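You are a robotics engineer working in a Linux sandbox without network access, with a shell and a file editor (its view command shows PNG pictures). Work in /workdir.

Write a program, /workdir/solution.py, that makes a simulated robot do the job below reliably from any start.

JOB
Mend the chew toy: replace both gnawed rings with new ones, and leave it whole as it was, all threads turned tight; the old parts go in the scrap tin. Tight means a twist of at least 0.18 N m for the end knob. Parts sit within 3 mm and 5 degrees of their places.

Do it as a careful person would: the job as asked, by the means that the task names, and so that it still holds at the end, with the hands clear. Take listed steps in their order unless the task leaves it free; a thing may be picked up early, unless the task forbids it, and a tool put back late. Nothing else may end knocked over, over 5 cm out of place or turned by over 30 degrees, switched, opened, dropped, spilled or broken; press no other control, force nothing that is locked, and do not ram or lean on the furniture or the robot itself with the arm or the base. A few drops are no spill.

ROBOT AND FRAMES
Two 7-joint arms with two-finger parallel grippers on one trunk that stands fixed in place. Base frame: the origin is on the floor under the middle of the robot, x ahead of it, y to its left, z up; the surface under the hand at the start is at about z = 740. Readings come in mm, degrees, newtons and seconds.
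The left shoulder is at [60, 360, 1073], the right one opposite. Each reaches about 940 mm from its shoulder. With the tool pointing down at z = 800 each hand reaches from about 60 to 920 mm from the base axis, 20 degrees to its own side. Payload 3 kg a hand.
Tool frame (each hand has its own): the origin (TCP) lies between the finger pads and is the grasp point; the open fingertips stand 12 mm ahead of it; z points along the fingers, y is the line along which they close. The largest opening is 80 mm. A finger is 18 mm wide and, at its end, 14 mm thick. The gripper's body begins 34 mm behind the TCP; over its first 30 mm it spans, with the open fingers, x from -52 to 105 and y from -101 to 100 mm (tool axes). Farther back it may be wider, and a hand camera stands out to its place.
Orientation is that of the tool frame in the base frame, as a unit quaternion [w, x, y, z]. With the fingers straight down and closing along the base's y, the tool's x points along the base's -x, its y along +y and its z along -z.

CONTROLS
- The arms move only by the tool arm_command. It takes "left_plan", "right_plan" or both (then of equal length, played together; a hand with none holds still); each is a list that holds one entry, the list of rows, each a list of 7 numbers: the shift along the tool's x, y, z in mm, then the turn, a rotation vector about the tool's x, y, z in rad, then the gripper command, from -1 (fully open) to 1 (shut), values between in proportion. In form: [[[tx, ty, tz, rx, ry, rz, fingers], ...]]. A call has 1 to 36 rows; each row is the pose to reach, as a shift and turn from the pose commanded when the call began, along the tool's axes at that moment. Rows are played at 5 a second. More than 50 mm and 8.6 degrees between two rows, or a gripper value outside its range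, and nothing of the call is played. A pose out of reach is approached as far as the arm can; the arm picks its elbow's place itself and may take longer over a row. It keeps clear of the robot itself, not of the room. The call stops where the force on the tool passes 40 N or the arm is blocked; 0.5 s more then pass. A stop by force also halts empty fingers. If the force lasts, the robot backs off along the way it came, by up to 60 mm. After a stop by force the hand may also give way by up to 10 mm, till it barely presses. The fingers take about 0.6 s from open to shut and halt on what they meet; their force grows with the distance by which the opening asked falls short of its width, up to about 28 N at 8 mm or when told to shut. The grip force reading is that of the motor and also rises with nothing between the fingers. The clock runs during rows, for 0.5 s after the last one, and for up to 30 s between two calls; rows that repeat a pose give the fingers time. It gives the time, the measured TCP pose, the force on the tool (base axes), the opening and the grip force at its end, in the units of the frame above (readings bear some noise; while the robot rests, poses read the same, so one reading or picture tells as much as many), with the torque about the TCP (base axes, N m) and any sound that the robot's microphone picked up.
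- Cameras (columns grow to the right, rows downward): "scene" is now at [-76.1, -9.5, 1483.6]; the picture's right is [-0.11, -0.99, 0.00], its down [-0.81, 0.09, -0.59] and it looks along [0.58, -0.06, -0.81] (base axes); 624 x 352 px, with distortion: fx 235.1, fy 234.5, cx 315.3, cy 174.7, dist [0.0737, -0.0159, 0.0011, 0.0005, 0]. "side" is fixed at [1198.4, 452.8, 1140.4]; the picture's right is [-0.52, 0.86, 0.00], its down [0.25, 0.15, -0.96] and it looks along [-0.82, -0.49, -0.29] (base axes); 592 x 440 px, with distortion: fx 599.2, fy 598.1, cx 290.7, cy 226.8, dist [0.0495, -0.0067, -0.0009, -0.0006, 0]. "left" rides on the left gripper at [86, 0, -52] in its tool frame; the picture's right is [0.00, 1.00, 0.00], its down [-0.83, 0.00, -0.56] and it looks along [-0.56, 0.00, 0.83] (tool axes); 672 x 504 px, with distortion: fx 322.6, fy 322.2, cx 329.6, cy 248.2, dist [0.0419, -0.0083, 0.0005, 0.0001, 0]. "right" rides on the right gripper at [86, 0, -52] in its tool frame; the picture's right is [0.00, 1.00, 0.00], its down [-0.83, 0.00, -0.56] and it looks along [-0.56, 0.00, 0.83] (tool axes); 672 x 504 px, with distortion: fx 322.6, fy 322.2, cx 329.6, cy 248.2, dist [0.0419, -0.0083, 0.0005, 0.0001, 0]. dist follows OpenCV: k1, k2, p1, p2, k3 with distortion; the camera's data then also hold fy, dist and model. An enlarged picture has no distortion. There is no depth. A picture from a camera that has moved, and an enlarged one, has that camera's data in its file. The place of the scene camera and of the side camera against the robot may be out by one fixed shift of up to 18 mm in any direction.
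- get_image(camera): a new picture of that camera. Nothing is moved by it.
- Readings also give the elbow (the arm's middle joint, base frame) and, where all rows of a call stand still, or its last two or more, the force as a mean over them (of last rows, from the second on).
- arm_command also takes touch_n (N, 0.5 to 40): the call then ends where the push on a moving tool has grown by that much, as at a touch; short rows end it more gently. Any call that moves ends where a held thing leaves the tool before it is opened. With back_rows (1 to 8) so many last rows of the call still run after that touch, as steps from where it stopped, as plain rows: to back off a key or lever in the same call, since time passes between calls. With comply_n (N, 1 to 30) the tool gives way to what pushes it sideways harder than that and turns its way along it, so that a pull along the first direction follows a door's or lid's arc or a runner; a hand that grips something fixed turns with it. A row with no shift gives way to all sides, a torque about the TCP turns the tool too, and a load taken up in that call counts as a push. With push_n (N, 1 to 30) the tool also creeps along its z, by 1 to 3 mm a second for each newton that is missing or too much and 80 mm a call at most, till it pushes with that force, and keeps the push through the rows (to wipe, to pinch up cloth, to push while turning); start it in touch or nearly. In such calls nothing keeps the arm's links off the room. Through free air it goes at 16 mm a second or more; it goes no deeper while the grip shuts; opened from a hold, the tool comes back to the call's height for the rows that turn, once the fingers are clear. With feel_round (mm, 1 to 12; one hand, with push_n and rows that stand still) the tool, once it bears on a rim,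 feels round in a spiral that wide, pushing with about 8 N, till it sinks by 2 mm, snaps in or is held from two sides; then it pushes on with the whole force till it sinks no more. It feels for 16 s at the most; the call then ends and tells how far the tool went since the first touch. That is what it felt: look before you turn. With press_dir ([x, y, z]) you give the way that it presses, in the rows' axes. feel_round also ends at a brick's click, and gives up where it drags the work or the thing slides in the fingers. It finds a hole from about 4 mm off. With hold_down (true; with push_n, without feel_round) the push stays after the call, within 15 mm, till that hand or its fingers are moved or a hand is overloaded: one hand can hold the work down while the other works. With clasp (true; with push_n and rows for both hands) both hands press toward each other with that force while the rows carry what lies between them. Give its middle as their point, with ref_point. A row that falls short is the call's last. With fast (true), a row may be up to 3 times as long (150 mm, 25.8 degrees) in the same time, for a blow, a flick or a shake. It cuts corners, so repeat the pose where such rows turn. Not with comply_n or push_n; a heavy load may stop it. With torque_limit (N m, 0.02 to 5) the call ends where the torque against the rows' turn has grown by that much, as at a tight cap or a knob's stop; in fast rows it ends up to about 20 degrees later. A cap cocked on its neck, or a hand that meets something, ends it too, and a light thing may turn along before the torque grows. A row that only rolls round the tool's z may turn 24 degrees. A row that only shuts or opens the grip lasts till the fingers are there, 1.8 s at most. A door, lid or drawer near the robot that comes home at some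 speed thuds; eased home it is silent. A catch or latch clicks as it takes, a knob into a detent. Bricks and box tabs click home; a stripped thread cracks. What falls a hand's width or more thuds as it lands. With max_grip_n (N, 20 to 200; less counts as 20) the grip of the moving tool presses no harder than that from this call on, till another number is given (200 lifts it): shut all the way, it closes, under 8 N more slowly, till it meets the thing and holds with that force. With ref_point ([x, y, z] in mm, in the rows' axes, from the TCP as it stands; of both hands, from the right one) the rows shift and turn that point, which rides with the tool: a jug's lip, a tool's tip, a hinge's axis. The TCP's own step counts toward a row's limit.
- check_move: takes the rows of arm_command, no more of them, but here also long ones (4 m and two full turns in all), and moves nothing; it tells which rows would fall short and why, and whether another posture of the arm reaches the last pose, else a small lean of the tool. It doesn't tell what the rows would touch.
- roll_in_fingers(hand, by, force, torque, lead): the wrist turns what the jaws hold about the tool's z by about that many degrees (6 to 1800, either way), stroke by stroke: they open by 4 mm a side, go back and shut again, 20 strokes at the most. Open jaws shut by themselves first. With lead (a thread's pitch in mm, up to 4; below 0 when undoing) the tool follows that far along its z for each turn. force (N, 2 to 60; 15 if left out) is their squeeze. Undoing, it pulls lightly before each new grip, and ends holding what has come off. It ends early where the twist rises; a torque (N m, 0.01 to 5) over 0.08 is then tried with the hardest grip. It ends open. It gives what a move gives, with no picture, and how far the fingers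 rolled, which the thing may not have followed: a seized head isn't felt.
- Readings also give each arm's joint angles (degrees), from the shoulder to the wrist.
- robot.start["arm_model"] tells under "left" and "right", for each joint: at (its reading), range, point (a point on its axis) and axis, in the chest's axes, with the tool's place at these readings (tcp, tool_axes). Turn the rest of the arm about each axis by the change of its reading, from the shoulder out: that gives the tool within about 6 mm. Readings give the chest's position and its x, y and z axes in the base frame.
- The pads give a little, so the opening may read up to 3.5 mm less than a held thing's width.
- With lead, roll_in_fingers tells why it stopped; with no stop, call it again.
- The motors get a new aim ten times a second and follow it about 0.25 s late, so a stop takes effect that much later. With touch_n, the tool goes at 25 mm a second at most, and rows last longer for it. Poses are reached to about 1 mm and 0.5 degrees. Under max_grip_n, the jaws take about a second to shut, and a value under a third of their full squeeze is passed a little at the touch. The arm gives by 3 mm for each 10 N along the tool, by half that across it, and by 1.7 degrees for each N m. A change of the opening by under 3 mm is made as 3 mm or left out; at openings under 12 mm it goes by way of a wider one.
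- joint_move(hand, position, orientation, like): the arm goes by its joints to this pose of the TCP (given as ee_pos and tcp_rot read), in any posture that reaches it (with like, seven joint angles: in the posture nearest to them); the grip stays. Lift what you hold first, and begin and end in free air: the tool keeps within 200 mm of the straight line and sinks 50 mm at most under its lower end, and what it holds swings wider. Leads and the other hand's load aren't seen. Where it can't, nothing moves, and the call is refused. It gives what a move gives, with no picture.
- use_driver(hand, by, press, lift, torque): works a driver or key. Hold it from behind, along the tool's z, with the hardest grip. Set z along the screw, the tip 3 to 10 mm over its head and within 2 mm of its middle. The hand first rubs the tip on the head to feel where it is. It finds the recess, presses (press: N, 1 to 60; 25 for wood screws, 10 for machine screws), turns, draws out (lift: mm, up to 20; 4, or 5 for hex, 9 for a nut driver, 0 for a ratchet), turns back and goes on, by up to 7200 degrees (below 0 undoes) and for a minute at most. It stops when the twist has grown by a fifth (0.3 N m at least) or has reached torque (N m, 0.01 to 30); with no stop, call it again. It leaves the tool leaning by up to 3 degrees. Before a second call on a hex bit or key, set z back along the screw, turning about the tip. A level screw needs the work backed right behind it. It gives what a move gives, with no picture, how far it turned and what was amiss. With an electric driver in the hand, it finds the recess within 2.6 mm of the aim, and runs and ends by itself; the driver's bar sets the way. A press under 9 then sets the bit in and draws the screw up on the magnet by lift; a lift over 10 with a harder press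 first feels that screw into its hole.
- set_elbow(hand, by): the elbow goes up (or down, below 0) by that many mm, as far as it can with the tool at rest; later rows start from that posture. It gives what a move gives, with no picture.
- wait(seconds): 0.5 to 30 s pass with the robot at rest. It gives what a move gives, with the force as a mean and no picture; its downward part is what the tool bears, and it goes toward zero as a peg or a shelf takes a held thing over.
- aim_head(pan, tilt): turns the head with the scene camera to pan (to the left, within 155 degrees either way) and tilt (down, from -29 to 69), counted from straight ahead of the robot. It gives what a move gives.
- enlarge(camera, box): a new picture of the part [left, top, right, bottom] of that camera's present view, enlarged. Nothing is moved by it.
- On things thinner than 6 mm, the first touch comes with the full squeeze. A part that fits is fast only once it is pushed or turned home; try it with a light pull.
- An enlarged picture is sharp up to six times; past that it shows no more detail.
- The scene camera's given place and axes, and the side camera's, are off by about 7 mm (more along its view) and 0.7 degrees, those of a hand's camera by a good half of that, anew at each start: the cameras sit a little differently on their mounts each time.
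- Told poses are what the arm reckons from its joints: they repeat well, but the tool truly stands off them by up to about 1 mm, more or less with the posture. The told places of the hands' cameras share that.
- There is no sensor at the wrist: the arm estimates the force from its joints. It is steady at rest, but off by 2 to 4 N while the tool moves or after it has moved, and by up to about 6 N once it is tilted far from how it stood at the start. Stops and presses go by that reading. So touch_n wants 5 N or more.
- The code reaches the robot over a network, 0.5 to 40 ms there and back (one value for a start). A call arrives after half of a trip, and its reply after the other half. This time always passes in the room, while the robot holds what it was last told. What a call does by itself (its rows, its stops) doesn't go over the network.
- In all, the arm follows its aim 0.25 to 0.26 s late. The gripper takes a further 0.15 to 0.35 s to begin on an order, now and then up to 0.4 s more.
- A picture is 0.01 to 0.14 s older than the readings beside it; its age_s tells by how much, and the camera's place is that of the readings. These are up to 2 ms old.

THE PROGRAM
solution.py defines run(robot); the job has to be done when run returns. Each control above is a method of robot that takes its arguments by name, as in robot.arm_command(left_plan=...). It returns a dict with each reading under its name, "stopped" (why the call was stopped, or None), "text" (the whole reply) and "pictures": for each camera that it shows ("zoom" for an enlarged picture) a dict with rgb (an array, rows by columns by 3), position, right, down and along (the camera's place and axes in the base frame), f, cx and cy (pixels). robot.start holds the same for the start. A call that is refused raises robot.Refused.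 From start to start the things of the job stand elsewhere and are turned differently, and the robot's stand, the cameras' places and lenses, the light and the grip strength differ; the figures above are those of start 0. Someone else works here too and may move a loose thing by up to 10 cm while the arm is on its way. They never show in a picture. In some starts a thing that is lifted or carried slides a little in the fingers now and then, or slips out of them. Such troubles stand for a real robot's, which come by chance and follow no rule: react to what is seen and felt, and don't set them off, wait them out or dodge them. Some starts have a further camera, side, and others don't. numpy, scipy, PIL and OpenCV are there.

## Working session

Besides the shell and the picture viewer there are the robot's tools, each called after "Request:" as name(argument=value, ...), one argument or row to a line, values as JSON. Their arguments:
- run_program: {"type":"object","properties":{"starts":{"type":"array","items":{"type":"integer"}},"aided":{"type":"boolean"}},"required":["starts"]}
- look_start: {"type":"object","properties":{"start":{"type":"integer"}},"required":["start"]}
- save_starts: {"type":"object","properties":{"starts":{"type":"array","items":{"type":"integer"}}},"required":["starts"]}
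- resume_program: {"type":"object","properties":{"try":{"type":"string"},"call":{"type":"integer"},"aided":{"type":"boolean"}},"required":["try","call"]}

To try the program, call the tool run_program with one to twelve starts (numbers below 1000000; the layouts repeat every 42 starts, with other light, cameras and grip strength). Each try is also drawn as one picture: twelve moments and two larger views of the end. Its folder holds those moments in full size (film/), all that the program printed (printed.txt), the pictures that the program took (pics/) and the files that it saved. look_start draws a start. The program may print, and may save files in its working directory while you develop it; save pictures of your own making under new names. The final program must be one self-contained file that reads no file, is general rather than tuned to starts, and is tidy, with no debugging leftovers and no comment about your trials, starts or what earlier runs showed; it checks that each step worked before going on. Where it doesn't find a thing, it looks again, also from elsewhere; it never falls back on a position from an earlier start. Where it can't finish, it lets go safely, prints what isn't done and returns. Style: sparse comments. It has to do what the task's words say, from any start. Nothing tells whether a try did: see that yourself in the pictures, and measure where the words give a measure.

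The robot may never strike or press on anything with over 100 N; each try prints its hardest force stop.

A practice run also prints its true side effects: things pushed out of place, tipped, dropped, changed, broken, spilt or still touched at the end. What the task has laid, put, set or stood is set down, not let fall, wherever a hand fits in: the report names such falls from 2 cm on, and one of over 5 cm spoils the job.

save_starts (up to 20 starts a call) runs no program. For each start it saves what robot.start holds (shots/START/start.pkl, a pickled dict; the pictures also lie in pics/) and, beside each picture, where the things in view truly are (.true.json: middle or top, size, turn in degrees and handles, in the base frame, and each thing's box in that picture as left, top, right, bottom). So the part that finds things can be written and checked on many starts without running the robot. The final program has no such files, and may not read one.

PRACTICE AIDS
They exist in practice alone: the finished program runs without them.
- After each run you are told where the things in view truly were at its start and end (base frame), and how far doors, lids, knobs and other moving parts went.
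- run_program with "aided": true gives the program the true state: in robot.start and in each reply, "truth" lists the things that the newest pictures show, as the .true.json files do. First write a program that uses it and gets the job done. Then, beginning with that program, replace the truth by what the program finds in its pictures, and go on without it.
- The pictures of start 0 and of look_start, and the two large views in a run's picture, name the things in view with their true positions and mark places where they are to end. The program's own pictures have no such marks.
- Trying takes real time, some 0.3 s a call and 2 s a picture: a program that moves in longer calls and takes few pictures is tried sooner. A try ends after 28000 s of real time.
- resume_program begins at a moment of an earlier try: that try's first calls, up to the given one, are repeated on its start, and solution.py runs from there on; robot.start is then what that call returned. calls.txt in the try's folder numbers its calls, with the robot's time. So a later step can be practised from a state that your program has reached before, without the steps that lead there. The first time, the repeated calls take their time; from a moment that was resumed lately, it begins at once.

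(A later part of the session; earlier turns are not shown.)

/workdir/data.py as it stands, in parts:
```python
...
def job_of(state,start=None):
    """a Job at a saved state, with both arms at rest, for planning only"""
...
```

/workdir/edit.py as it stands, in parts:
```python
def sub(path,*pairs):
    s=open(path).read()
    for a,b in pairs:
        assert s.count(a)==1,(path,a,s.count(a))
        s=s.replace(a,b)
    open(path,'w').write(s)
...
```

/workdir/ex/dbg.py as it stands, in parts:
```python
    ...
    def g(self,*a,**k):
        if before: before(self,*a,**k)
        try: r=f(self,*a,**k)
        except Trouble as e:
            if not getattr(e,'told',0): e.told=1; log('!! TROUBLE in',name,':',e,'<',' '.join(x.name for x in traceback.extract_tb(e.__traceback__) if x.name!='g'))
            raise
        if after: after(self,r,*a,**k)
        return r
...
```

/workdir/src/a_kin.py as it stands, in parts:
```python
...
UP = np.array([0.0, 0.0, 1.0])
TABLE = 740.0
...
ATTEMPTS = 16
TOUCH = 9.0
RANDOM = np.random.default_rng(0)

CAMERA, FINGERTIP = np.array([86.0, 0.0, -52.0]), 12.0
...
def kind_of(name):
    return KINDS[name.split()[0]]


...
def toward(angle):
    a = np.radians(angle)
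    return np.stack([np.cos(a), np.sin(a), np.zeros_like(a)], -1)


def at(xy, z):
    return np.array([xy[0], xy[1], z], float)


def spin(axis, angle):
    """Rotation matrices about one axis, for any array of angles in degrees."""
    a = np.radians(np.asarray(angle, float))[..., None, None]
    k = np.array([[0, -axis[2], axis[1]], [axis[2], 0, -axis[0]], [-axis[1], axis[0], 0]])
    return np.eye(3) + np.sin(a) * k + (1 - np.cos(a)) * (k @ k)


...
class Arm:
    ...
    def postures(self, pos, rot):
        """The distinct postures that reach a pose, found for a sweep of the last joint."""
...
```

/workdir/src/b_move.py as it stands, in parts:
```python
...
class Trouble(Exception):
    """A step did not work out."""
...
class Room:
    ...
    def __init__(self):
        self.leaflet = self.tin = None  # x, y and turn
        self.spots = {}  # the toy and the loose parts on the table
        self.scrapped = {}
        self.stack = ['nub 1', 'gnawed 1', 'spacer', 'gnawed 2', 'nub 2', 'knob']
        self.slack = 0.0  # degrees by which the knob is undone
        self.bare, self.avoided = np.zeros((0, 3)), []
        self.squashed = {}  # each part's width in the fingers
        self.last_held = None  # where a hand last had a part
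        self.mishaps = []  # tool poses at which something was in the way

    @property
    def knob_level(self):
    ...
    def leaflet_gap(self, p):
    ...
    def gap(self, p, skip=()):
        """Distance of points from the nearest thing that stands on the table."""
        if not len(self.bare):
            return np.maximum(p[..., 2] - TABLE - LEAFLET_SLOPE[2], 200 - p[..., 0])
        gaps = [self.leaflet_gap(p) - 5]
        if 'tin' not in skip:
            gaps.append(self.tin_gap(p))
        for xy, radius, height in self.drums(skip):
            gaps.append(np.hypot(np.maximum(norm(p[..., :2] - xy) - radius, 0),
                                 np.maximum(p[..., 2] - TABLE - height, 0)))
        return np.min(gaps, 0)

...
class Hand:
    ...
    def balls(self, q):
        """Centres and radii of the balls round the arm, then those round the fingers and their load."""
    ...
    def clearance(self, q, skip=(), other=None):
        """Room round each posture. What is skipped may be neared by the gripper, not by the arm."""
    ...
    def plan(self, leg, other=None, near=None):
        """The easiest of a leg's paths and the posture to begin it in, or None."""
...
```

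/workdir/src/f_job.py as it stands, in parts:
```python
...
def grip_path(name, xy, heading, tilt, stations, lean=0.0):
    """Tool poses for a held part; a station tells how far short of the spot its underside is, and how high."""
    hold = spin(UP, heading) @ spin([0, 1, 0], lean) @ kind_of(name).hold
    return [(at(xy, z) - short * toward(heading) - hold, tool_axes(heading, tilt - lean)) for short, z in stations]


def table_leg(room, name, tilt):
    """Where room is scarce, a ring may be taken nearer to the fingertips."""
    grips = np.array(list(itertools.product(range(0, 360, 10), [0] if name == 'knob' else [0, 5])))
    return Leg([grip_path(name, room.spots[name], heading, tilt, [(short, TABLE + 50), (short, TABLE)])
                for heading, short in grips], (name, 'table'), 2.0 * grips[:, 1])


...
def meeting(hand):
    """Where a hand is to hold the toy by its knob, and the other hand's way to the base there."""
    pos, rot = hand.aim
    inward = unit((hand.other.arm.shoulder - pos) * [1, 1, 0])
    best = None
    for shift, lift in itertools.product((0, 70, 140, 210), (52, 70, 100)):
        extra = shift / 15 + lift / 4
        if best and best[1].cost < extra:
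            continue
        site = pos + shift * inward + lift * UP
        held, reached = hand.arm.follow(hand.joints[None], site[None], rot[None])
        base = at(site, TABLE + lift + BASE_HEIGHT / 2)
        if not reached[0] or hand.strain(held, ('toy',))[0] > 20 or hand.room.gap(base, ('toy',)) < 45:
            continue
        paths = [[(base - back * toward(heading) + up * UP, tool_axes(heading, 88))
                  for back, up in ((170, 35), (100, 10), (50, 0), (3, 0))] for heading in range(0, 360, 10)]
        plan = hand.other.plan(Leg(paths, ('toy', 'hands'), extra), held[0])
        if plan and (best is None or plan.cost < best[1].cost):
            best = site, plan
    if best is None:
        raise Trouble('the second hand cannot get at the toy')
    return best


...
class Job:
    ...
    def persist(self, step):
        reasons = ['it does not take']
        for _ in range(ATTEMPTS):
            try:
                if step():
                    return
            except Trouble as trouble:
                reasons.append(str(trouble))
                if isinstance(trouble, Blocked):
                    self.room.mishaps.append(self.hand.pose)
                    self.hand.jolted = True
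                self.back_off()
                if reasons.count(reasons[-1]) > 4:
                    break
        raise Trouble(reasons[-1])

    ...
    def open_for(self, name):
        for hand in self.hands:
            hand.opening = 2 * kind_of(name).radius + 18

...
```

```bash
cd /workdir && cat src/c_view.py; sed -n 1,135p src/d_find.py
```

```text
# ---------------------------------------------------------------- pictures

def hsv(rgb):
    return cv2.split(cv2.cvtColor(rgb, cv2.COLOR_RGB2HSV))


class View:
    """A picture with its camera's place, corrected by a shift and a turn in the camera's own axes."""

    def __init__(self, picture, lens=np.zeros(6)):
        self.picture = picture
        self.rgb = np.asarray(picture['rgb'], np.float32)
        told = np.array([picture['right'], picture['down'], picture['along']], float).T
        self.position = np.array(picture['position'], float) + told @ lens[:3]
        self.axes = told @ Rotation.from_rotvec(lens[3:], degrees=True).as_matrix()
        self.focal = np.array([picture['f'], picture.get('fy', picture['f'])])
        self.middle = np.array([picture['cx'], picture['cy']])
        self.dist = np.array(picture.get('dist', np.zeros(5)), float)
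        self.veil = np.zeros(self.rgb.shape[:2], np.float32)

    @cached_property
    def shades(self):
        return np.log(cv2.GaussianBlur(self.rgb, (0, 0), 0.7) + 15) + self.veil[..., None]

    @cached_property
    def masks(self):
        """Where each colour may be. The wood tells the camera's cast; a channel at its limit may truly be higher."""
        rgb = cv2.GaussianBlur(self.rgb, (0, 0), 0.9) / 255
        excess = np.where(rgb > 0.96, OVEREXPOSED, 1).astype(np.float32)
        hue, saturation, value = hsv(rgb)
        wood = (np.abs(hue - 33) < 9) & (np.abs(saturation - 0.5) < 0.17) & (np.abs(value - 0.68) < 0.3)
        if wood.mean() > 0.05:
            gains = WOOD / np.median(rgb[wood & (saturation >= np.median(saturation[wood]))], 0)
            rgb *= np.clip(gains / gains[1], 0.85, 1.18)
        hue, saturation, value = np.stack([hsv(rgb), hsv(rgb * excess)], 1)

        def within(middle, span, low, high, dark=0.12, bright=np.inf):
            return ((np.abs(hue - middle) <= span) & (saturation >= low) & (saturation <= high)
                    & (value > dark) & (value < bright))

        return {name: np.any([within(*band) for band in bands], (0, 1)) + self.veil for name, bands in COLOURS.items()}

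    def hide(self, corners):
        """Blanks out a convex body."""
        cv2.fillConvexPoly(self.veil, cv2.convexHull(self.project(corners).round().astype(np.int32)), np.nan)

    def project(self, points):
        local = (points - self.position) @ self.axes
        x, y = np.moveaxis(np.clip(local[..., :2] / np.maximum(local[..., 2:], 1e-3), -2, 2), -1, 0)
        k1, k2, p1, p2, k3 = self.dist
        r2 = np.minimum(x * x + y * y, 4)
        gain = 1 + r2 * (k1 + r2 * (k2 + r2 * k3))
        bent = [x * gain + 2 * p1 * x * y + p2 * (r2 + 2 * x * x), y * gain + 2 * p2 * x * y + p1 * (r2 + 2 * y * y)]
        return np.stack(bent, -1) * self.focal + self.middle

    def sample(self, points, image):
        """An image's values at points in space; NaN outside the picture."""
        pixels = self.project(points).astype(np.float32)
        flat = pixels.reshape(-1, 2)
        padded = np.pad(flat, ((0, -len(flat) % 1024), (0, 0))).reshape(-1, 1024, 2)
        values = cv2.remap(image, padded, None, cv2.INTER_LINEAR, borderValue=(np.nan,) * 3)
        return values.reshape(-1, *image.shape[2:])[:len(flat)].reshape(pixels.shape[:-1] + image.shape[2:])


def pad_borders(width):
    """Points on the two borders between each dark pad and its white finger, in the tool's frame."""
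    k = np.linspace(0, 1, 12)
    lines = [np.stack([np.full(12, PAD_FACE[0]), np.full(12, width / 2 + PAD_FACE[1]), -4.5 + 13.5 * k], 1),
             np.stack([-7 + 13 * k, np.full(12, width / 2 + PAD_HEEL[0]), np.full(12, PAD_HEEL[1])], 1)]
    return np.array([line * [1, side, 1] for side in (1, -1) for line in lines])


def find_lens(picture, pose, width):
    """How a hand's camera truly sits, judged by where it shows the finger pads."""
    borders = pad_borders(width)
    outward = np.sign(borders[..., 1:2]) * pose[1][:, 1]
    points = pose[0] + borders @ pose[1].T
    view = View(picture)
    grey = cv2.GaussianBlur(view.rgb.min(2), (0, 0), 0.8)
    steps = np.arange(-13, 13.1)
    shifts = np.stack(np.meshgrid(steps, steps, 1.8 * steps), -1).reshape(-1, 3)
    moved = points - (shifts @ view.axes.T)[:, None, None]
    rise = view.sample(moved + 0.8 * outward, grey) - view.sample(moved - 0.8 * outward, grey)
    lens = np.append(shifts[np.log(np.fmax(rise, 10)).sum((1, 2)).argmax()], np.zeros(3))
    free = [0, 1, 2, 5]
    for reach in (2.5, 1.5):
        offsets = np.linspace(-reach, reach, 41)
        view = View(picture, lens)
        profile = view.sample(points[:, :, None] + offsets[:, None] * outward[:, :, None], grey)
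        slope = np.maximum(np.gradient(profile, axis=-1), 0) ** 2 + 1e-6
        seen = view.project(points + (slope @ offsets / slope.sum(-1))[..., None] * outward)

        def misses(values):
            lens[free] = values
            lines = View(picture, lens).project(points)
            across = unit(lines[:, -1:] - lines[:, :1])[..., ::-1] * [1, -1]
            return ((lines - seen) * across).sum(-1).ravel()

        fit = least_squares(misses, lens[free], loss='soft_l1')
        lens[free] = fit.x
    return lens, fit.fun


# ---------------------------------------------------------------- finding shapes

# faces: (colour, points, the share of them that has to show it); drop: how far a border sinks where it faces the camera
Shape = namedtuple('Shape', 'faces border normals drop')
Sight = namedtuple('Sight', 'score place')  # a place is x, y and a turn
Lie = namedtuple('Lie', 'score centre axis')


def circles(radii, z, count=12):
    return np.concatenate([radius * toward(np.arange(count) * 360 / count) + z * UP for radius in radii])


def drum(radius, height):
    return np.concatenate([circles([radius], z, 16) for z in (0, height)])


def round_shape(faces, *rims):
    """A shape with round borders, each given as radius, height and drop."""
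    rays = toward(np.arange(0, 360, 11.25))
    return Shape(faces, np.concatenate([radius * rays + z * UP for radius, z, _ in rims]),
                 np.tile(rays, (len(rims), 1)), np.repeat([drop for *_, drop in rims], len(rays)))


def part_shape(name, z, held=False):
    """A ring or the knob, lying flat with its underside at a height. A held ring's hole is seen through."""
    radius, height = kind_of(name)[:2]
    top = z + height
    if name == 'knob':
        return round_shape([('knob', circles([21], top), 0.8), ('pale', circles([5, 11], top), 0.2)],
                           (radius - 1, top - 2, height - 4))
    return round_shape([(name.split()[0], circles([15], top), 0.8)], (radius, top - 1, height - 2),
                       (-HOLE_RADIUS, top, height) if held else (HOLE_RADIUS, top, 0))


def axle_shape(stack):
    """The axle where it stands out of its topmost ring."""
    low, tip = level(len(stack)), TABLE + AXLE_HEIGHT - 4
    return round_shape([('knob', circles([2], tip, 4), 0.9), (stack[-1].split()[0], circles([13, 18], low), 0.7)],
                       (AXLE_RADIUS, tip, tip + 7 - low))


def rectangle_shape(middle, long, short, wood):
    """A pale rectangle, given by its middle and its half sides, and points of the table beside it."""
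    k = np.linspace(-0.8, 0.8, 12)[:, None]
    sides = ((long, short), (-long, short), (short, long), (-short, long))
    face = [middle + a * long + b * short for a in np.linspace(-0.8, 0.8, 5) for b in (-0.7, 0, 0.7)]
    return Shape([('pale', np.array(face), 0.8), ('wood', np.array(wood), 0.5)],
                 np.concatenate([middle + out + k * along for out, along in sides]),
                 np.repeat([unit(out) for out, _ in sides], len(k), 0), np.zeros(4 * len(k)))


def tin_shape():
    short, long, _ = np.diag(TIN_SIZE / 2)
    rim = (TABLE + TIN_SIZE[2]) * UP
    around = [rim + a * long + b * short for a in (-1.2, 0, 1.2) for b in (-1.3, 0, 1.3) if a or b]
    return rectangle_shape(rim, long, short, around)


def leaflet_shape():
    return rectangle_shape(TABLE * UP + LEAFLET_SLOPE / 2, np.array([LEAFLET_WIDTH / 2, 0, 0]), LEAFLET_SLOPE / 2,
                           [(x, 25, TABLE) for x in range(-160, 161, 40)])


def grid(middle, reach, step, turns=(0,)):
    steps = np.arange(-reach, reach + step / 2, step)
    return np.stack(np.meshgrid(middle[0] + steps, middle[1] + steps, turns), -1).reshape(-1, 3)


def placed(points, places):
    return points @ spin(UP, -places[..., 2]) + places[..., None, :] * [1, 1, 0]


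def outline(view, shape, places):
    points, normals = placed(shape.border, places), placed(shape.normals, places * UP)
    facing = ((view.position - points) * normals).sum(-1) > 0
    return points - (facing * shape.drop)[..., None] * UP, normals


def seen_mean(values):
    """A mean in which what is out of view counts as doubtful."""
    return np.nan_to_num(values, nan=0.4).mean(-1)


def rate(view, shape, places, blur):
    """From 0 to 1, how well the colours and the edges in a picture bear out the shape at each place."""
    scores = np.ones(len(places))
    for chunk in np.array_split(np.arange(len(places)), len(places) // 10000 + 1):
        for colour, points, share in shape.faces:
            if len(chunk):
                shown = seen_mean(view.sample(placed(points, places[chunk]), view.masks[colour])) / share
                scores[chunk] *= np.minimum(shown, 1) * (shown > 0.55)
                chunk = chunk[shown > 0.55]
        if len(chunk):
            points, normals = outline(view, shape, places[chunk])
            inner, outer = (view.sample(points + side * blur * normals, view.shades) for side in (-1, 1))
            scores[chunk] *= seen_mean(np.tanh((norm(inner - outer) / 0.25) ** 2))
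    return scores


def refine(view, shape, place, reach):
    """Draws a shape's border to the strongest edges near it."""
    points, normals = outline(view, shape, place)
    offsets = np.linspace(-reach, reach, 33)
    profile = view.sample(points[:, None] + offsets[:, None] * normals[:, None], view.shades)
    slope = norm(np.gradient(profile, axis=1)) * (1 - 0.5 * (offsets / reach) ** 2)
    clear = np.isfinite(slope).all(1)
    if clear.sum() < 10:
        return place
    points, normals = points[clear], normals[clear]
    edges = view.project(points + offsets[slope[clear].argmax(1), None] * normals)
    sink = (points - placed(shape.border[clear], place)) * UP
    tangents = np.cross(normals, np.cross(*placed(shape.normals[[0, 24]], place * UP)))
    across = unit(view.project(points + tangents) - view.project(points))[:, ::-1] * [1, -1]
    across *= (norm(points - view.position) / view.focal[0])[:, None]

    def misses(change):
        moved = placed(shape.border[clear], place + change[:3]) + sink + change[3] * normals
        return np.append(((view.project(moved) - edges) * across).sum(-1), change * [0.03, 0.03, 0.3, 0.5])

    return place + least_squares(misses, np.zeros(4), loss='soft_l1', f_scale=reach / 8).x[:3]


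def find(view, shape, places, step, count=1):
    """The best sights of a shape among places that lie a step apart."""
    scores, sights = rate(view, shape, places, step), []
    while len(sights) < count + 2 and scores.max(initial=0) > 0.3:
        place = places[scores.argmax()]
        scores[norm(places - place) < 30] = 0
        for reach in (1.5 * step + 1, 0.5 * step + 1.5):
            place = refine(view, shape, place, reach)
        blur = max(1.5, step / 2, 1.6 * norm(view.position - placed(shape.border, place).mean(0)) / view.focal[0])
        sights.append(Sight(rate(view, shape, place[None], blur)[0], place))
    return sorted(sights, key=lambda sight: -sight.score)[:count]
```

```bash
cd /workdir && sed -n 75,216p src/a_kin.py; grep -n 'note\|== \|TROUBLE\|moved\|survey\|adjusted' runs/087_start123/log.txt | cut -c1-200 | tail -22
```

```text
def toward(angle):
    a = np.radians(angle)
    return np.stack([np.cos(a), np.sin(a), np.zeros_like(a)], -1)


def at(xy, z):
    return np.array([xy[0], xy[1], z], float)


def spin(axis, angle):
    """Rotation matrices about one axis, for any array of angles in degrees."""
    a = np.radians(np.asarray(angle, float))[..., None, None]
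    k = np.array([[0, -axis[2], axis[1]], [axis[2], 0, -axis[0]], [-axis[1], axis[0], 0]])
    return np.eye(3) + np.sin(a) * k + (1 - np.cos(a)) * (k @ k)


def tool_axes(heading, tilt):
    """Fingers leaning by tilt toward the heading, jaws level, the camera on the heading's side."""
    return spin(UP, heading) @ spin([0, 1, 0], -tilt) @ np.diag([1.0, -1.0, -1.0])


def apply(rot, v):
    return (rot @ v[..., None])[..., 0]


def angle_about(axis, u, v):
    return np.degrees(np.arctan2(np.cross(u, v) @ axis, (u * v).sum(-1) - (u @ axis) * (v @ axis)))


def two_angles(outer, inner, u, v, branch):
    """Angles about two crossing axes that take u to v; NaN where there are none."""
    c, side = outer @ inner, np.cross(outer, inner)
    a = (v @ outer - c * (u @ inner)) / (1 - c * c)
    b = (u @ inner - c * (v @ outer)) / (1 - c * c)
    g = np.sqrt(((v * v).sum(-1) - a * a - b * b - 2 * a * b * c) / (side @ side))
    mid = a[..., None] * outer + b[..., None] * inner + branch * g[..., None] * side
    return angle_about(outer, mid, v), angle_about(inner, u, mid)


# ---------------------------------------------------------------- arm model

class Arm:
    """Kinematics of one arm in the base frame, and balls that cover its links."""

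    def __init__(self, model, chest, chest_axes):
        frame = np.array(chest_axes).T
        self.zero = np.array(model['at'])
        self.low, self.high = np.array(model['range']).T
        self.point = np.array(model['point']) @ frame.T + chest
        self.axis = unit(np.array(model['axis']) @ frame.T)
        self.tcp = frame @ model['tcp'] + chest
        self.rot = Rotation.from_matrix(frame @ np.array(model['tool_axes']).T).as_matrix()
        self.shoulder = self.point[1]
        balls = self.link_balls() + [(6, self.tcp + self.rot @ c, r) for c, r in self.hand_balls()]
        self.link, self.centre, self.radius = (np.array(column) for column in zip(*balls))

    def link_balls(self):
        shoulder, upper, elbow, wrist = self.point[1:5]
        pin, fore, knuckle = self.axis[3], self.axis[4], self.axis[5]
        fore = fore * np.sign(fore @ (wrist - elbow))
        balls = [(1, shoulder + k * self.axis[1], 62) for k in (-70, 0, 70)]
        balls += [(2, shoulder + k * (upper - shoulder), 63) for k in (0.35, 0.55, 0.75)]
        balls += [(2, elbow + k * pin, 58) for k in (-58, 0, 58)]
        balls += [(3, wrist - k * fore, 60) for k in (320, 270, 220)]
        balls += [(4, wrist - k * fore + s * knuckle, r)
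                  for k, s, r in ((180, 45, 48), (130, 78, 36), (90, 86, 36), (50, 90, 38), (0, 82, 52), (0, 35, 52))]
        return balls + [(5, wrist - 5 * knuckle, 52)]

    @staticmethod
    def hand_balls():
        balls = [((0, 0, z), 49) for z in (-245, -205, -170, -140)]
        balls += [((x, 62, -120), 28) for x in (-12, 12)] + [((0, -80, -105), 24)]
        balls += [((0, y, -78), 30) for y in range(-75, 76, 30)]
        balls += [((0, y, -54), 24) for y in range(-80, 81, 20)]
        balls += [((-38, y, z), 17) for y in (-8, 8) for z in (-54, -72)]
        return balls + [((58, 0, -78), 12), ((90, 0, -60), 22)]

    def chain(self, q):
        q = np.atleast_2d(q)
        rot, shift = np.broadcast_to(np.eye(3), (len(q), 3, 3)), np.zeros((len(q), 3))
        rots, shifts = [], []
        for j in range(7):
            step = spin(self.axis[j], q[:, j] - self.zero[j])
            shift = shift + apply(rot, self.point[j] - step @ self.point[j])
            rot = rot @ step
            rots.append(rot)
            shifts.append(shift)
        return np.stack(rots, 1), np.stack(shifts, 1)

    def forward(self, q):
        """TCP places, tool axes and ball centres for an array of postures."""
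        rots, shifts = self.chain(q)
        balls = np.concatenate([(rots[:, j] @ self.centre[self.link == j].T).transpose(0, 2, 1) + shifts[:, j, None]
                                for j in range(1, 7)], 1)
        return rots[:, 6] @ self.tcp + shifts[:, 6], rots[:, 6] @ self.rot, balls

    def follow(self, q, pos, rot):
        """The postures that straight tool moves to these poses lead to, and which of them get there."""
        for _ in range(7):
            rots, shifts = self.chain(q)
            tcp = rots[:, 6] @ self.tcp + shifts[:, 6]
            turn = Rotation.from_matrix(rot @ (rots[:, 6] @ self.rot).transpose(0, 2, 1)).as_rotvec()
            miss = np.concatenate([(pos - tcp) / 1000, turn], 1)
            axes = apply(rots, self.axis)
            jac = np.concatenate([np.cross(axes, tcp[:, None] - apply(rots, self.point) - shifts) / 1000, axes], 2)
            step = np.degrees(jac @ np.linalg.solve(jac.transpose(0, 2, 1) @ jac + 1e-5 * np.eye(6), miss[..., None]))
            size = np.abs(step).max(1)
            q = q + step[..., 0] * np.minimum(1, 15 / (size + 1e-9))
            if size.max() < 0.01:
                break
        return q, np.abs(miss).max(1) < 0.002

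    def joint_room(self, q):
        return np.minimum(q - self.low, self.high - q).min(-1)

    def postures(self, pos, rot):
        """The distinct postures that reach a pose, found for a sweep of the last joint."""
        last = np.arange(self.low[6] + 2, self.high[6] - 2, 0.7)
        axis, shoulder, elbow, wrist = self.axis, self.shoulder, self.point[3], self.point[4]
        whole = rot @ self.rot.T
        back = whole @ spin(axis[6], self.zero[6] - last)
        reach = pos + whole @ (self.point[6] - self.tcp) + back @ (wrist - self.point[6]) - shoulder
        a, b = wrist - elbow, shoulder - elbow
        now = angle_about(axis[3], a, b)
        found = []
        with np.errstate(invalid='ignore'):
            inner = np.degrees(np.arccos((a @ a + b @ b - norm(reach) ** 2) / (2 * norm(a) * norm(b))))
            t4 = now - np.sign(now) * inner
            seen = spin(axis[3], -t4) @ b - a
            for branch in (1, -1):
                t5, t6 = two_angles(axis[4], axis[5], -apply(back.transpose(0, 2, 1), reach), seen, branch)
                ok = np.isfinite(t5)
                rest = back[ok] @ spin(axis[5], -t6[ok]) @ spin(axis[4], -t5[ok]) @ spin(axis[3], -t4[ok])
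                for other in (1, -1):
                    t1, t2 = two_angles(axis[0], axis[1], axis[2], rest @ axis[2], other)
                    t3 = angle_about(axis[2], axis[3], spin(axis[1], -t2) @ spin(axis[0], -t1) @ rest @ axis[3])
                    found.append(np.stack([t1, t2, t3, t4[ok], t5[ok], t6[ok], last[ok] - self.zero[6]], 1))
        middle = (self.low + self.high) / 2
        q = middle + wrap(np.concatenate(found) + self.zero - middle)
        q = q[self.joint_room(q) > 2]
        return q[np.unique(np.round(q[:, [0, 2, 4]] / 14), axis=0, return_index=True)[1]]
96:238 == back_off t 349.0 [802.   14.1 805.7] 66.0
97:239 == bring treat 2 axle t 350.4
98:243    note treat 2 True 1.00 [831.9 -57.6   0. ] new tr [831, -57, 747] y-43 t0 | new tr [576, 151, 791] y87 t0
99:243 !! TROUBLE in approach : the treat 2 does not stay put < approach spot
100:243 == back_off t 366.8 [824.6 -36.9 805.7] 75.8
101:244 == bring treat 2 axle t 367.8
102:244 !! TROUBLE in bring : neither hand gets there < bring take choose
103:244 == back_off t 367.8 [824.7 -36.9 806.2] 75.8
104:245 == bring treat 2 axle t 381.9
105:245 !! TROUBLE in bring : neither hand gets there < bring take choose
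106:245 == back_off t 381.9 [824.7 -36.9 806.2] 75.8
107:246 == bring treat 2 axle t 395.9
108:246 !! TROUBLE in bring : neither hand gets there < bring take choose
109:246 == back_off t 395.9 [824.7 -36.9 806.2] 75.8
110:247 == bring treat 2 axle t 411.0
111:247 !! TROUBLE in bring : neither hand gets there < bring take choose
112:247 == back_off t 411.0 [824.7 -36.9 806.2] 75.8
113:248 == bring treat 2 axle t 427.9
114:248 !! TROUBLE in bring : neither hand gets there < bring take choose
115:248 == back_off t 427.9 [824.7 -36.9 806.2] 75.8
116:249 !! TROUBLE in persist : neither hand gets there < persist
117:249 == withdraw t 444.7 [824.7 -36.9 806.2] 75.8
```

```bash
cd /workdir && sed -n '1,12p;84,98p' runs/087_start123/log.txt | cut -c1-220; ls runs/087_start123 | head -40; ls runs/087_start123/film
```

```text
0 == survey t 0 [ 468.   351.2 1072. ] 79.9
7    leaflet 0.99 [580.  -83.1   5.6]
10    adjusted [580.  -83.1   5.6] 0.0 [array([575.2, -77.2,   7. ])]
10    sights toy [('1.00', [573.0, 148.0, 0.0])]
10    sights tin [('0.98', [377.0, 119.0, 6.0])]
10    sights treat [('1.00', [702.0, 61.0, 0.0]), ('0.99', [801.0, 6.0, -0.0])]
15    adjusted [575.7 -77.8   6.5] 0.53 [array([575.2, -77.2,   7. ])]
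15    sights toy [('0.77', [580.0, 150.0, 0.0])]
15    sights tin [('0.73', [739.0, -121.0, 2.0])]
15    sights treat [('1.00', [802.0, 11.0, 0.0]), ('1.00', [704.0, 65.0, 0.0])]
15    survey {'toy': array([572.6, 148.2]), 'treat 1': array([702. ,  60.8]), 'treat 2': array([802.5,  10.7])} [376.8 119.1   6.5] 2088
15 == bring knob table t 17.9
218    note spacer True 1.00 [572.5 229.2   0. ] spacer [571, 230, 747] y-116 t0
218       at left [569.8 231.1 806.6] heading -40 clear [28.5]
223       grip left spacer 50.0 10.4
225       carried [-39.8   0.  835.    7. ] hazard 5.5 strain [2.1] off 0 [ 15.6  14.8  -9.7 134.4  78.8  49.   41.9]
226    note toy True 1.00 [576.7 150.3   0. ] chew t [576, 151, 797] y-137 t0
226       at left [563.  216.2 884.2] heading -80 clear [125.3]
227    held [ 0.2 -0.4  0. ] 0.90 [563.5 213.2 868. ] spacer [563, 213, 874] y-155 t1
230       lowered True [  0.1   0.  -60. ] [-0.1 -0.   0.3]
234    tops spacer True 1.00 chew t [576, 151, 797] y-137 t0 spacer [576, 151, 805] y-155 t0
234 == bring treat 2 axle t 342.7
238    note treat 2 True 1.00 [825.9 -45.2   0. ] new tr [826, -45, 747] y-42 t0 | new tr [576, 151, 791] y87 t0
238 !! TROUBLE in approach : the treat 2 does not stay put < approach spot
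238 == back_off t 349.0 [802.   14.1 805.7] 66.0
239 == bring treat 2 axle t 350.4
243    note treat 2 True 1.00 [831.9 -57.6   0. ] new tr [831, -57, 747] y-43 t0 | new tr [576, 151, 791] y87 t0
bare.npy
calls.txt
film
film.png
log.txt
looks.json
pics
printed.txt
solution.py
state_0.pkl
state_132.pkl
state_147.pkl
state_15.pkl
state_161.pkl
state_178.pkl
state_192.pkl
state_212.pkl
state_234.pkl
state_249.pkl
00_0s.png
01_30s.png
02_54s.png
03_71s.png
04_95s.png
05_120s.png
06_149s.png
07_186s.png
08_232s.png
09_275s.png
10_365s.png
11_451s.png
```

View /workdir/runs/087_start123/film.png

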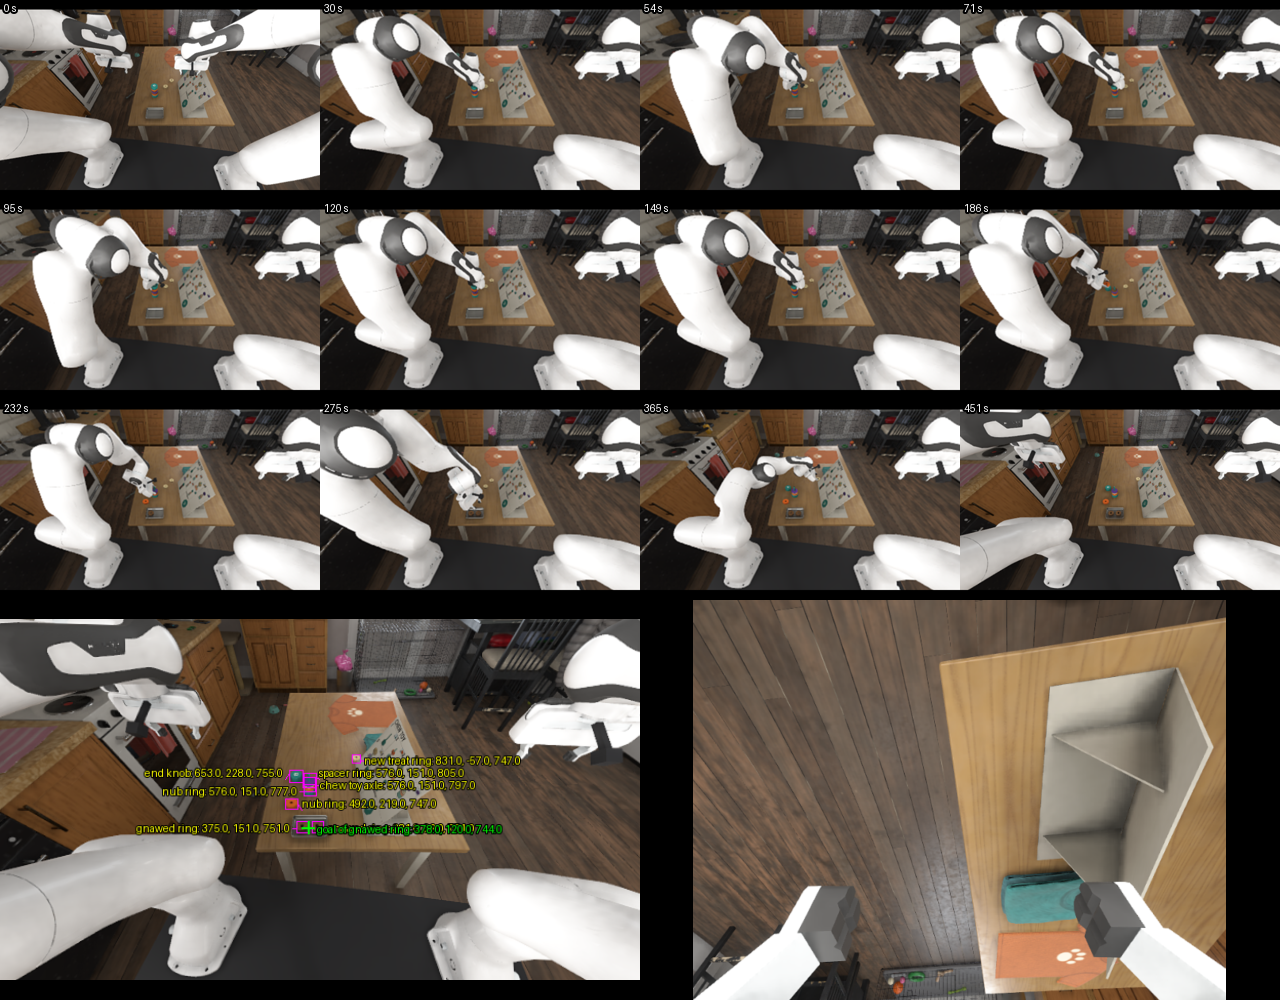

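```bash
cd /workdir && cat > t_reach.py <<'E'
exec(open('data.py').read())
s=job_of('runs/087_start123/state_249.pkl'); room=s.room; name='treat 2'; s.open_for(name)
print(room.spots,room.leaflet,[h.arm.shoulder for h in s.hands])
for tilt in (0,12,24,36,48,56,64,72):
  for h in s.hands:
    best=[]
    for heading in range(0,360,5):
      for short in (0,5,9):
        path=grip_path(name,room.spots[name],heading,tilt,[(short,TABLE+50),(short,TABLE)])
        q=h.arm.postures(*path[1])
        if not len(q): continue
        q=q[q[:,3]>30]
        if not len(q): continue
        c=h.clearance(q,(name,'table'),h.other.rest); k=c.argmax()
        (b,r),(t,tr)=h.balls(q[k][None]); g=room.leaflet_gap(b[0])-r; gt=room.leaflet_gap(t[0])-tr
        best.append((round(c[k],1),heading,short,round(q[k,3]),'ball',int(g.argmin()),int(h.arm.link[g.argmin()]),round(g.min(),1),'tip',round(gt.min(),1)))
    best.sort(reverse=True); print(tilt,h.name,[tuple(float(x) if not isinstance(x,str) else x for x in b) for b in best[:2]])
E
python3 t_reach.py
```

```text
{'toy': array([576.69, 150.27]), 'treat 2': array([831.92, -57.57]), 'knob': array([652.8 , 227.92]), 'nub 2': array([492.58, 218.1 ])} [575.66 -77.81   6.51] [array([  60.1,  360.1, 1073. ]), array([  60.1, -359.9, 1073. ])]
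0 left []
0 right []
12 left []
12 right [(-16.2, 15.0, 0.0, 42.0, 'ball', 23.0, 6.0, -11.2, 'tip', 39.3), (-16.3, 20.0, 0.0, 42.0, 'ball', 43.0, 6.0, -11.3, 'tip', 36.3)]
24 left []
24 right [(-19.0, 30.0, 0.0, 63.0, 'ball', 41.0, 6.0, -14.0, 'tip', 30.9), (-19.3, 20.0, 9.0, 65.0, 'ball', 24.0, 6.0, -14.3, 'tip', 29.4)]
36 left [(-22.9, 325.0, 5.0, 48.0, 'ball', 39.0, 6.0, -17.9, 'tip', -3.0), (-25.1, 345.0, 9.0, 46.0, 'ball', 38.0, 6.0, -20.1, 'tip', 10.2)]
36 right [(-22.9, 325.0, 5.0, 51.0, 'ball', 39.0, 6.0, -17.9, 'tip', -3.0), (-23.3, 15.0, 9.0, 70.0, 'ball', 29.0, 6.0, -18.3, 'tip', 33.3)]
48 left [(-19.8, 290.0, 5.0, 32.0, 'ball', 40.0, 6.0, 18.8, 'tip', -1.9), (-21.5, 295.0, 9.0, 42.0, 'ball', 40.0, 6.0, 15.3, 'tip', -2.7)]
48 right [(-23.1, 325.0, 5.0, 55.0, 'ball', 40.0, 6.0, -18.1, 'tip', -3.5), (-24.7, 325.0, 0.0, 54.0, 'ball', 39.0, 6.0, -19.7, 'tip', -0.7)]
56 left [(-19.6, 290.0, 5.0, 40.0, 'ball', 40.0, 6.0, 19.7, 'tip', -1.8), (-21.2, 295.0, 9.0, 46.0, 'ball', 40.0, 6.0, 16.1, 'tip', -2.6)]
56 right [(-22.8, 325.0, 5.0, 53.0, 'ball', 40.0, 6.0, -17.8, 'tip', -3.3), (-25.0, 325.0, 0.0, 56.0, 'ball', 39.0, 6.0, -20.0, 'tip', -0.5)]
64 left [(-20.5, 290.0, 5.0, 39.0, 'ball', 40.0, 6.0, 19.6, 'tip', -1.8), (-21.1, 295.0, 9.0, 48.0, 'ball', 40.0, 6.0, 15.9, 'tip', -2.5)]
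64 right [(-23.3, 325.0, 5.0, 57.0, 'ball', 39.0, 6.0, -18.3, 'tip', -2.8), (-25.9, 340.0, 5.0, 71.0, 'ball', 38.0, 6.0, -20.9, 'tip', 10.0)]
72 left [(-21.0, 295.0, 9.0, 48.0, 'ball', 40.0, 6.0, 14.8, 'tip', -2.5), (-22.7, 290.0, 5.0, 36.0, 'ball', 40.0, 6.0, 18.5, 'tip', -1.8)]
72 right [(-24.1, 320.0, 0.0, 38.0, 'ball', 40.0, 6.0, -19.1, 'tip', -3.3), (-24.2, 325.0, 9.0, 51.0, 'ball', 39.0, 6.0, -17.9, 'tip', -4.1)]
```

```bash
cd /workdir && cp -r src src_v3 && cat > /tmp/e.py <<'E'
from edit import *
sub('src/b_move.py',
("""        self.mishaps = []  # tool poses at which something was in the way
""","""        self.mishaps = []  # tool poses at which something was in the way
        self.leeway = 5.0  # a margin that is given up where room is scarce
"""),
("gaps = [self.leaflet_gap(p) - 5]","gaps = [self.leaflet_gap(p) - self.leeway]"))
sub('src/f_job.py',
("""        reasons = ['it does not take']
""","""        reasons, self.room.leeway = ['it does not take'], LEEWAY
"""),
("""        if best is None:
            raise Trouble('neither hand gets there')""","""        if best is None:
            self.room.leeway = 0.0
            raise Trouble('neither hand gets there')"""),
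("hand.opening = 2 * kind_of(name).radius + 18","hand.opening = 2 * (kind_of(name).radius + 4 + self.room.leeway)"))
sub('src/b_move.py',("self.leeway = 5.0  # a margin that is given up where room is scarce","self.leeway = LEEWAY"))
sub('src/a_kin.py',("TOUCH = 9.0\n","TOUCH = 9.0\nLEEWAY = 5.0  # a margin that is given up where room is scarce\n"))
E
PYTHONPATH=. python3 /tmp/e.py && cat > t_mc.py <<'E'
exec(open('data.py').read())
import re
rng=np.random.default_rng(int(sys.argv[1]))
def attempt(s,name):
    room=s.room; kind=kind_of(name); s.open_for(name)
    for tilt in (48.0,24.0,0.0,52.0)+EXTRA:
        for h in s.hands:
            p=h.plan(table_leg(room,name,tilt),h.other.rest)
            if p: return h.name,tilt,round(p.cost)
EXTRA=()
s=job_of('runs/087_start123/state_249.pkl'); s.room.leeway=0; print(attempt(s,'treat 2'))
n=bad=0
for d in sorted(glob.glob('runs/07[89]_*')+glob.glob('runs/087_*'))[int(sys.argv[1])::2]:
    st=sorted(glob.glob(d+'/state_*.pkl'),key=lambda f:int(re.findall(r'(\d+)\.pkl',f)[0]))
    for k,name in ((6,'treat 1'),(8,'treat 2')):
        if len(st)<=k: continue
        s=job_of(st[k]); room=s.room
        if name not in room.spots: continue
        xy0=room.spots[name]
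        for _ in range(5):
            while True:
                xy=xy0+rng.uniform(50,100)*toward(rng.uniform(0,360))[:2]; room.leeway=5
                if room.gap(at(xy,TABLE),(name,))>33: break
            room.spots[name]=xy; n+=1; EXTRA=()
            if not attempt(s,name):
                bad+=1; room.leeway=0; a=attempt(s,name); EXTRA=(12.,36.,64.); b=a or attempt(s,name)
                print(d,name,xy,((at(xy,TABLE)-at(room.leaflet,TABLE))@spin(UP,room.leaflet[2]))[:2],round(room.gap(at(xy,TABLE),(name,))),a,b,flush=True)
print(n,bad)
E
export OMP_NUM_THREADS=1 OPENBLAS_NUM_THREADS=1; (timeout 560 python3 t_mc.py 0 > /tmp/mc0 2>&1 & timeout 560 python3 t_mc.py 1 > /tmp/mc1 2>&1; wait); cat /tmp/mc0 /tmp/mc1
```

```text
('left', 48.0, 64)
runs/078_start102 treat 2 [930.79 123.43] [334.63 175.22] 176 None None
runs/078_start102 treat 2 [968.26 212.65] [373.18 263.97] 251 None None
runs/078_start106 treat 2 [ 977.8  -140.63] [340.89 212.09] 156 None None
runs/078_start108 treat 2 [904.13 -66.69] [389.88 106.92] 190 None None
runs/087_start131 treat 2 [926.13  -8.  ] [435.24  85.17] 241 None None
runs/087_start131 treat 2 [942.53  19.37] [450.07 113.42] 266 None None
170 6
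('left', 48.0, 64)
runs/078_start103 treat 1 [843.37 130.22] [317.96 221.1 ] 44 None ('left', 12.0, 40)
runs/079_start122 treat 2 [ 954.99 -120.16] [379.13 156.15] 171 None None
runs/079_start122 treat 2 [ 981.01 -108.76] [404.34 169.26] 186 None None
runs/079_start122 treat 2 [941.61 -60.23] [361.76 215.04] 128 None None
runs/087_start128 treat 2 [ 934.1 -113.8] [415.9  108.19] 165 None None
runs/087_start128 treat 2 [ 953.23 -119.13] [435.69 106.7 ] 183 None None
runs/087_start128 treat 2 [910.03 -41.59] [378.18 174.3 ] 112 None None
175 7
```

```bash
cd /workdir && grep -h 'moved' runs/0[5-8]*/log.txt | grep -v leaflet | cut -c1-170 | head -30; grep -c 'stay put' runs/0[6-8]*/log.txt | grep -v ':0'; grep -h 'stay put' runs/0[5-8]*/log.txt | sed 's/.*: the//; s/does.*//' | sort | uniq -c; grep -n 'def best_of' -A10 src/d_find.py
```

```text
269 !  moved chew toy axle [664.0, 38.0, 797.0] [679.0, 27.0, 797.0] joint_move ['goto', 'approach', 'travel', '_joint_move']
339 !  moved scrap tin [491.0, -38.0, 751.0] [491.0, -39.0, 751.0] arm_command ['bring', 'recover', 'set_right', 'move']
175 !  moved scrap tin [397.0, -95.0, 751.0] [397.0, -94.0, 751.0] arm_command ['bring', 'scrap', 'release', 'grip']
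208 !  moved scrap tin [397.0, -94.0, 751.0] [397.0, -95.0, 751.0] arm_command ['bring', 'scrap', 'release', 'grip']
219 !  moved chew toy axle [664.0, 38.0, 797.0] [674.0, 30.0, 797.0] joint_move ['goto', 'approach', 'travel', '_joint_move']
222 !  moved chew toy axle [674.0, 30.0, 797.0] [678.0, 26.0, 797.0] arm_command ['TEST', 'goto', 'settle', 'move']
111 !  moved chew toy axle [593.0, 105.0, 797.0] [593.0, 104.0, 830.0] arm_command ['take', 'unscrew', 'rise', 'move']
112 !  moved chew toy axle [593.0, 104.0, 830.0] [735.0, 95.0, 797.0] arm_command ['bring', 'park', 'approach', 'carry']
113 !  moved chew toy axle [735.0, 95.0, 797.0] [711.0, 3.0, 797.0] arm_command ['bring', 'park', 'approach', 'carry']
114 !  moved chew toy axle [711.0, 3.0, 797.0] [706.0, -29.0, 797.0] arm_command ['bring', 'park', 'approach', 'carry']
115 !  moved chew toy axle [706.0, -29.0, 797.0] [687.0, -40.0, 797.0] arm_command ['bring', 'park', 'approach', 'carry']
116 !  moved chew toy axle [687.0, -40.0, 797.0] [673.0, -49.0, 797.0] arm_command ['bring', 'park', 'approach', 'carry']
117 !  moved chew toy axle [673.0, -49.0, 797.0] [666.0, -54.0, 797.0] arm_command ['bring', 'park', 'approach', 'carry']
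118 !  moved chew toy axle [666.0, -54.0, 797.0] [640.0, -63.0, 798.0] arm_command ['bring', 'park', 'approach', 'carry']
119 !  moved chew toy axle [640.0, -63.0, 798.0] [711.0, -19.0, 797.0] arm_command ['bring', 'park', 'approach', 'carry']
120 !  moved chew toy axle [711.0, -19.0, 797.0] [747.0, -14.0, 797.0] arm_command ['bring', 'park', 'approach', 'carry']
121 !  moved chew toy axle [747.0, -14.0, 797.0] [772.0, 17.0, 797.0] arm_command ['bring', 'park', 'approach', 'carry']
122 !  moved chew toy axle [772.0, 17.0, 797.0] [742.0, 20.0, 798.0] arm_command ['bring', 'park', 'approach', 'carry']
123 !  moved chew toy axle [742.0, 20.0, 798.0] [728.0, 36.0, 798.0] arm_command ['bring', 'park', 'approach', 'carry']
124 !  moved chew toy axle [728.0, 36.0, 798.0] [727.0, 41.0, 798.0] arm_command ['bring', 'park', 'approach', 'carry']
125 !  moved chew toy axle [727.0, 41.0, 798.0] [725.0, 59.0, 798.0] arm_command ['bring', 'park', 'approach', 'carry']
126 !  moved chew toy axle [725.0, 59.0, 798.0] [733.0, 77.0, 798.0] arm_command ['bring', 'park', 'approach', 'carry']
127 !  moved chew toy axle [733.0, 77.0, 798.0] [700.0, 77.0, 798.0] arm_command ['bring', 'park', 'approach', 'carry']
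128 !  moved chew toy axle [700.0, 77.0, 798.0] [542.0, 12.0, 798.0] arm_command ['<lambda>', 'park', 'approach', 'carry']
129 !  moved chew toy axle [542.0, 12.0, 798.0] [496.0, 26.0, 798.0] arm_command ['<lambda>', 'park', 'approach', 'carry']
130 !  moved chew toy axle [496.0, 26.0, 798.0] [480.0, 33.0, 798.0] arm_command ['<lambda>', 'park', 'approach', 'carry']
131 !  moved chew toy axle [480.0, 33.0, 798.0] [486.0, 133.0, 798.0] arm_command ['<lambda>', 'park', 'approach', 'carry']
132 !  moved chew toy axle [486.0, 133.0, 798.0] [449.0, 155.0, 798.0] arm_command ['<lambda>', 'park', 'approach', 'carry']
133 !  moved chew toy axle [449.0, 155.0, 798.0] [446.0, 178.0, 798.0] arm_command ['<lambda>', 'park', 'approach', 'carry']
134 !  moved chew toy axle [446.0, 178.0, 798.0] [432.0, 166.0, 798.0] arm_command ['<lambda>', 'park', 'approach', 'carry']
runs/079_start114/log.txt:2
runs/079_start116/log.txt:1
runs/087_start123/log.txt:2
runs/087_start133/log.txt:1
      4  knob 
      1  nub 2 
      2  treat 2 
138:def best_of(sights, least):
139-    """The distinct places of the sights that score well enough, the best first."""
140-    places = []
141-    for score, place in sorted(sights, key=lambda sight: -sight.score):
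142-        if score >= least and all(norm((place - other)[:2]) > 30 for other in places):
143-            places.append(place)
144-    return places
145-
146-
147-def rate_lies(view, name, centres, axes, blur):
148-    """Like rate, for a part that lies any way up."""
```

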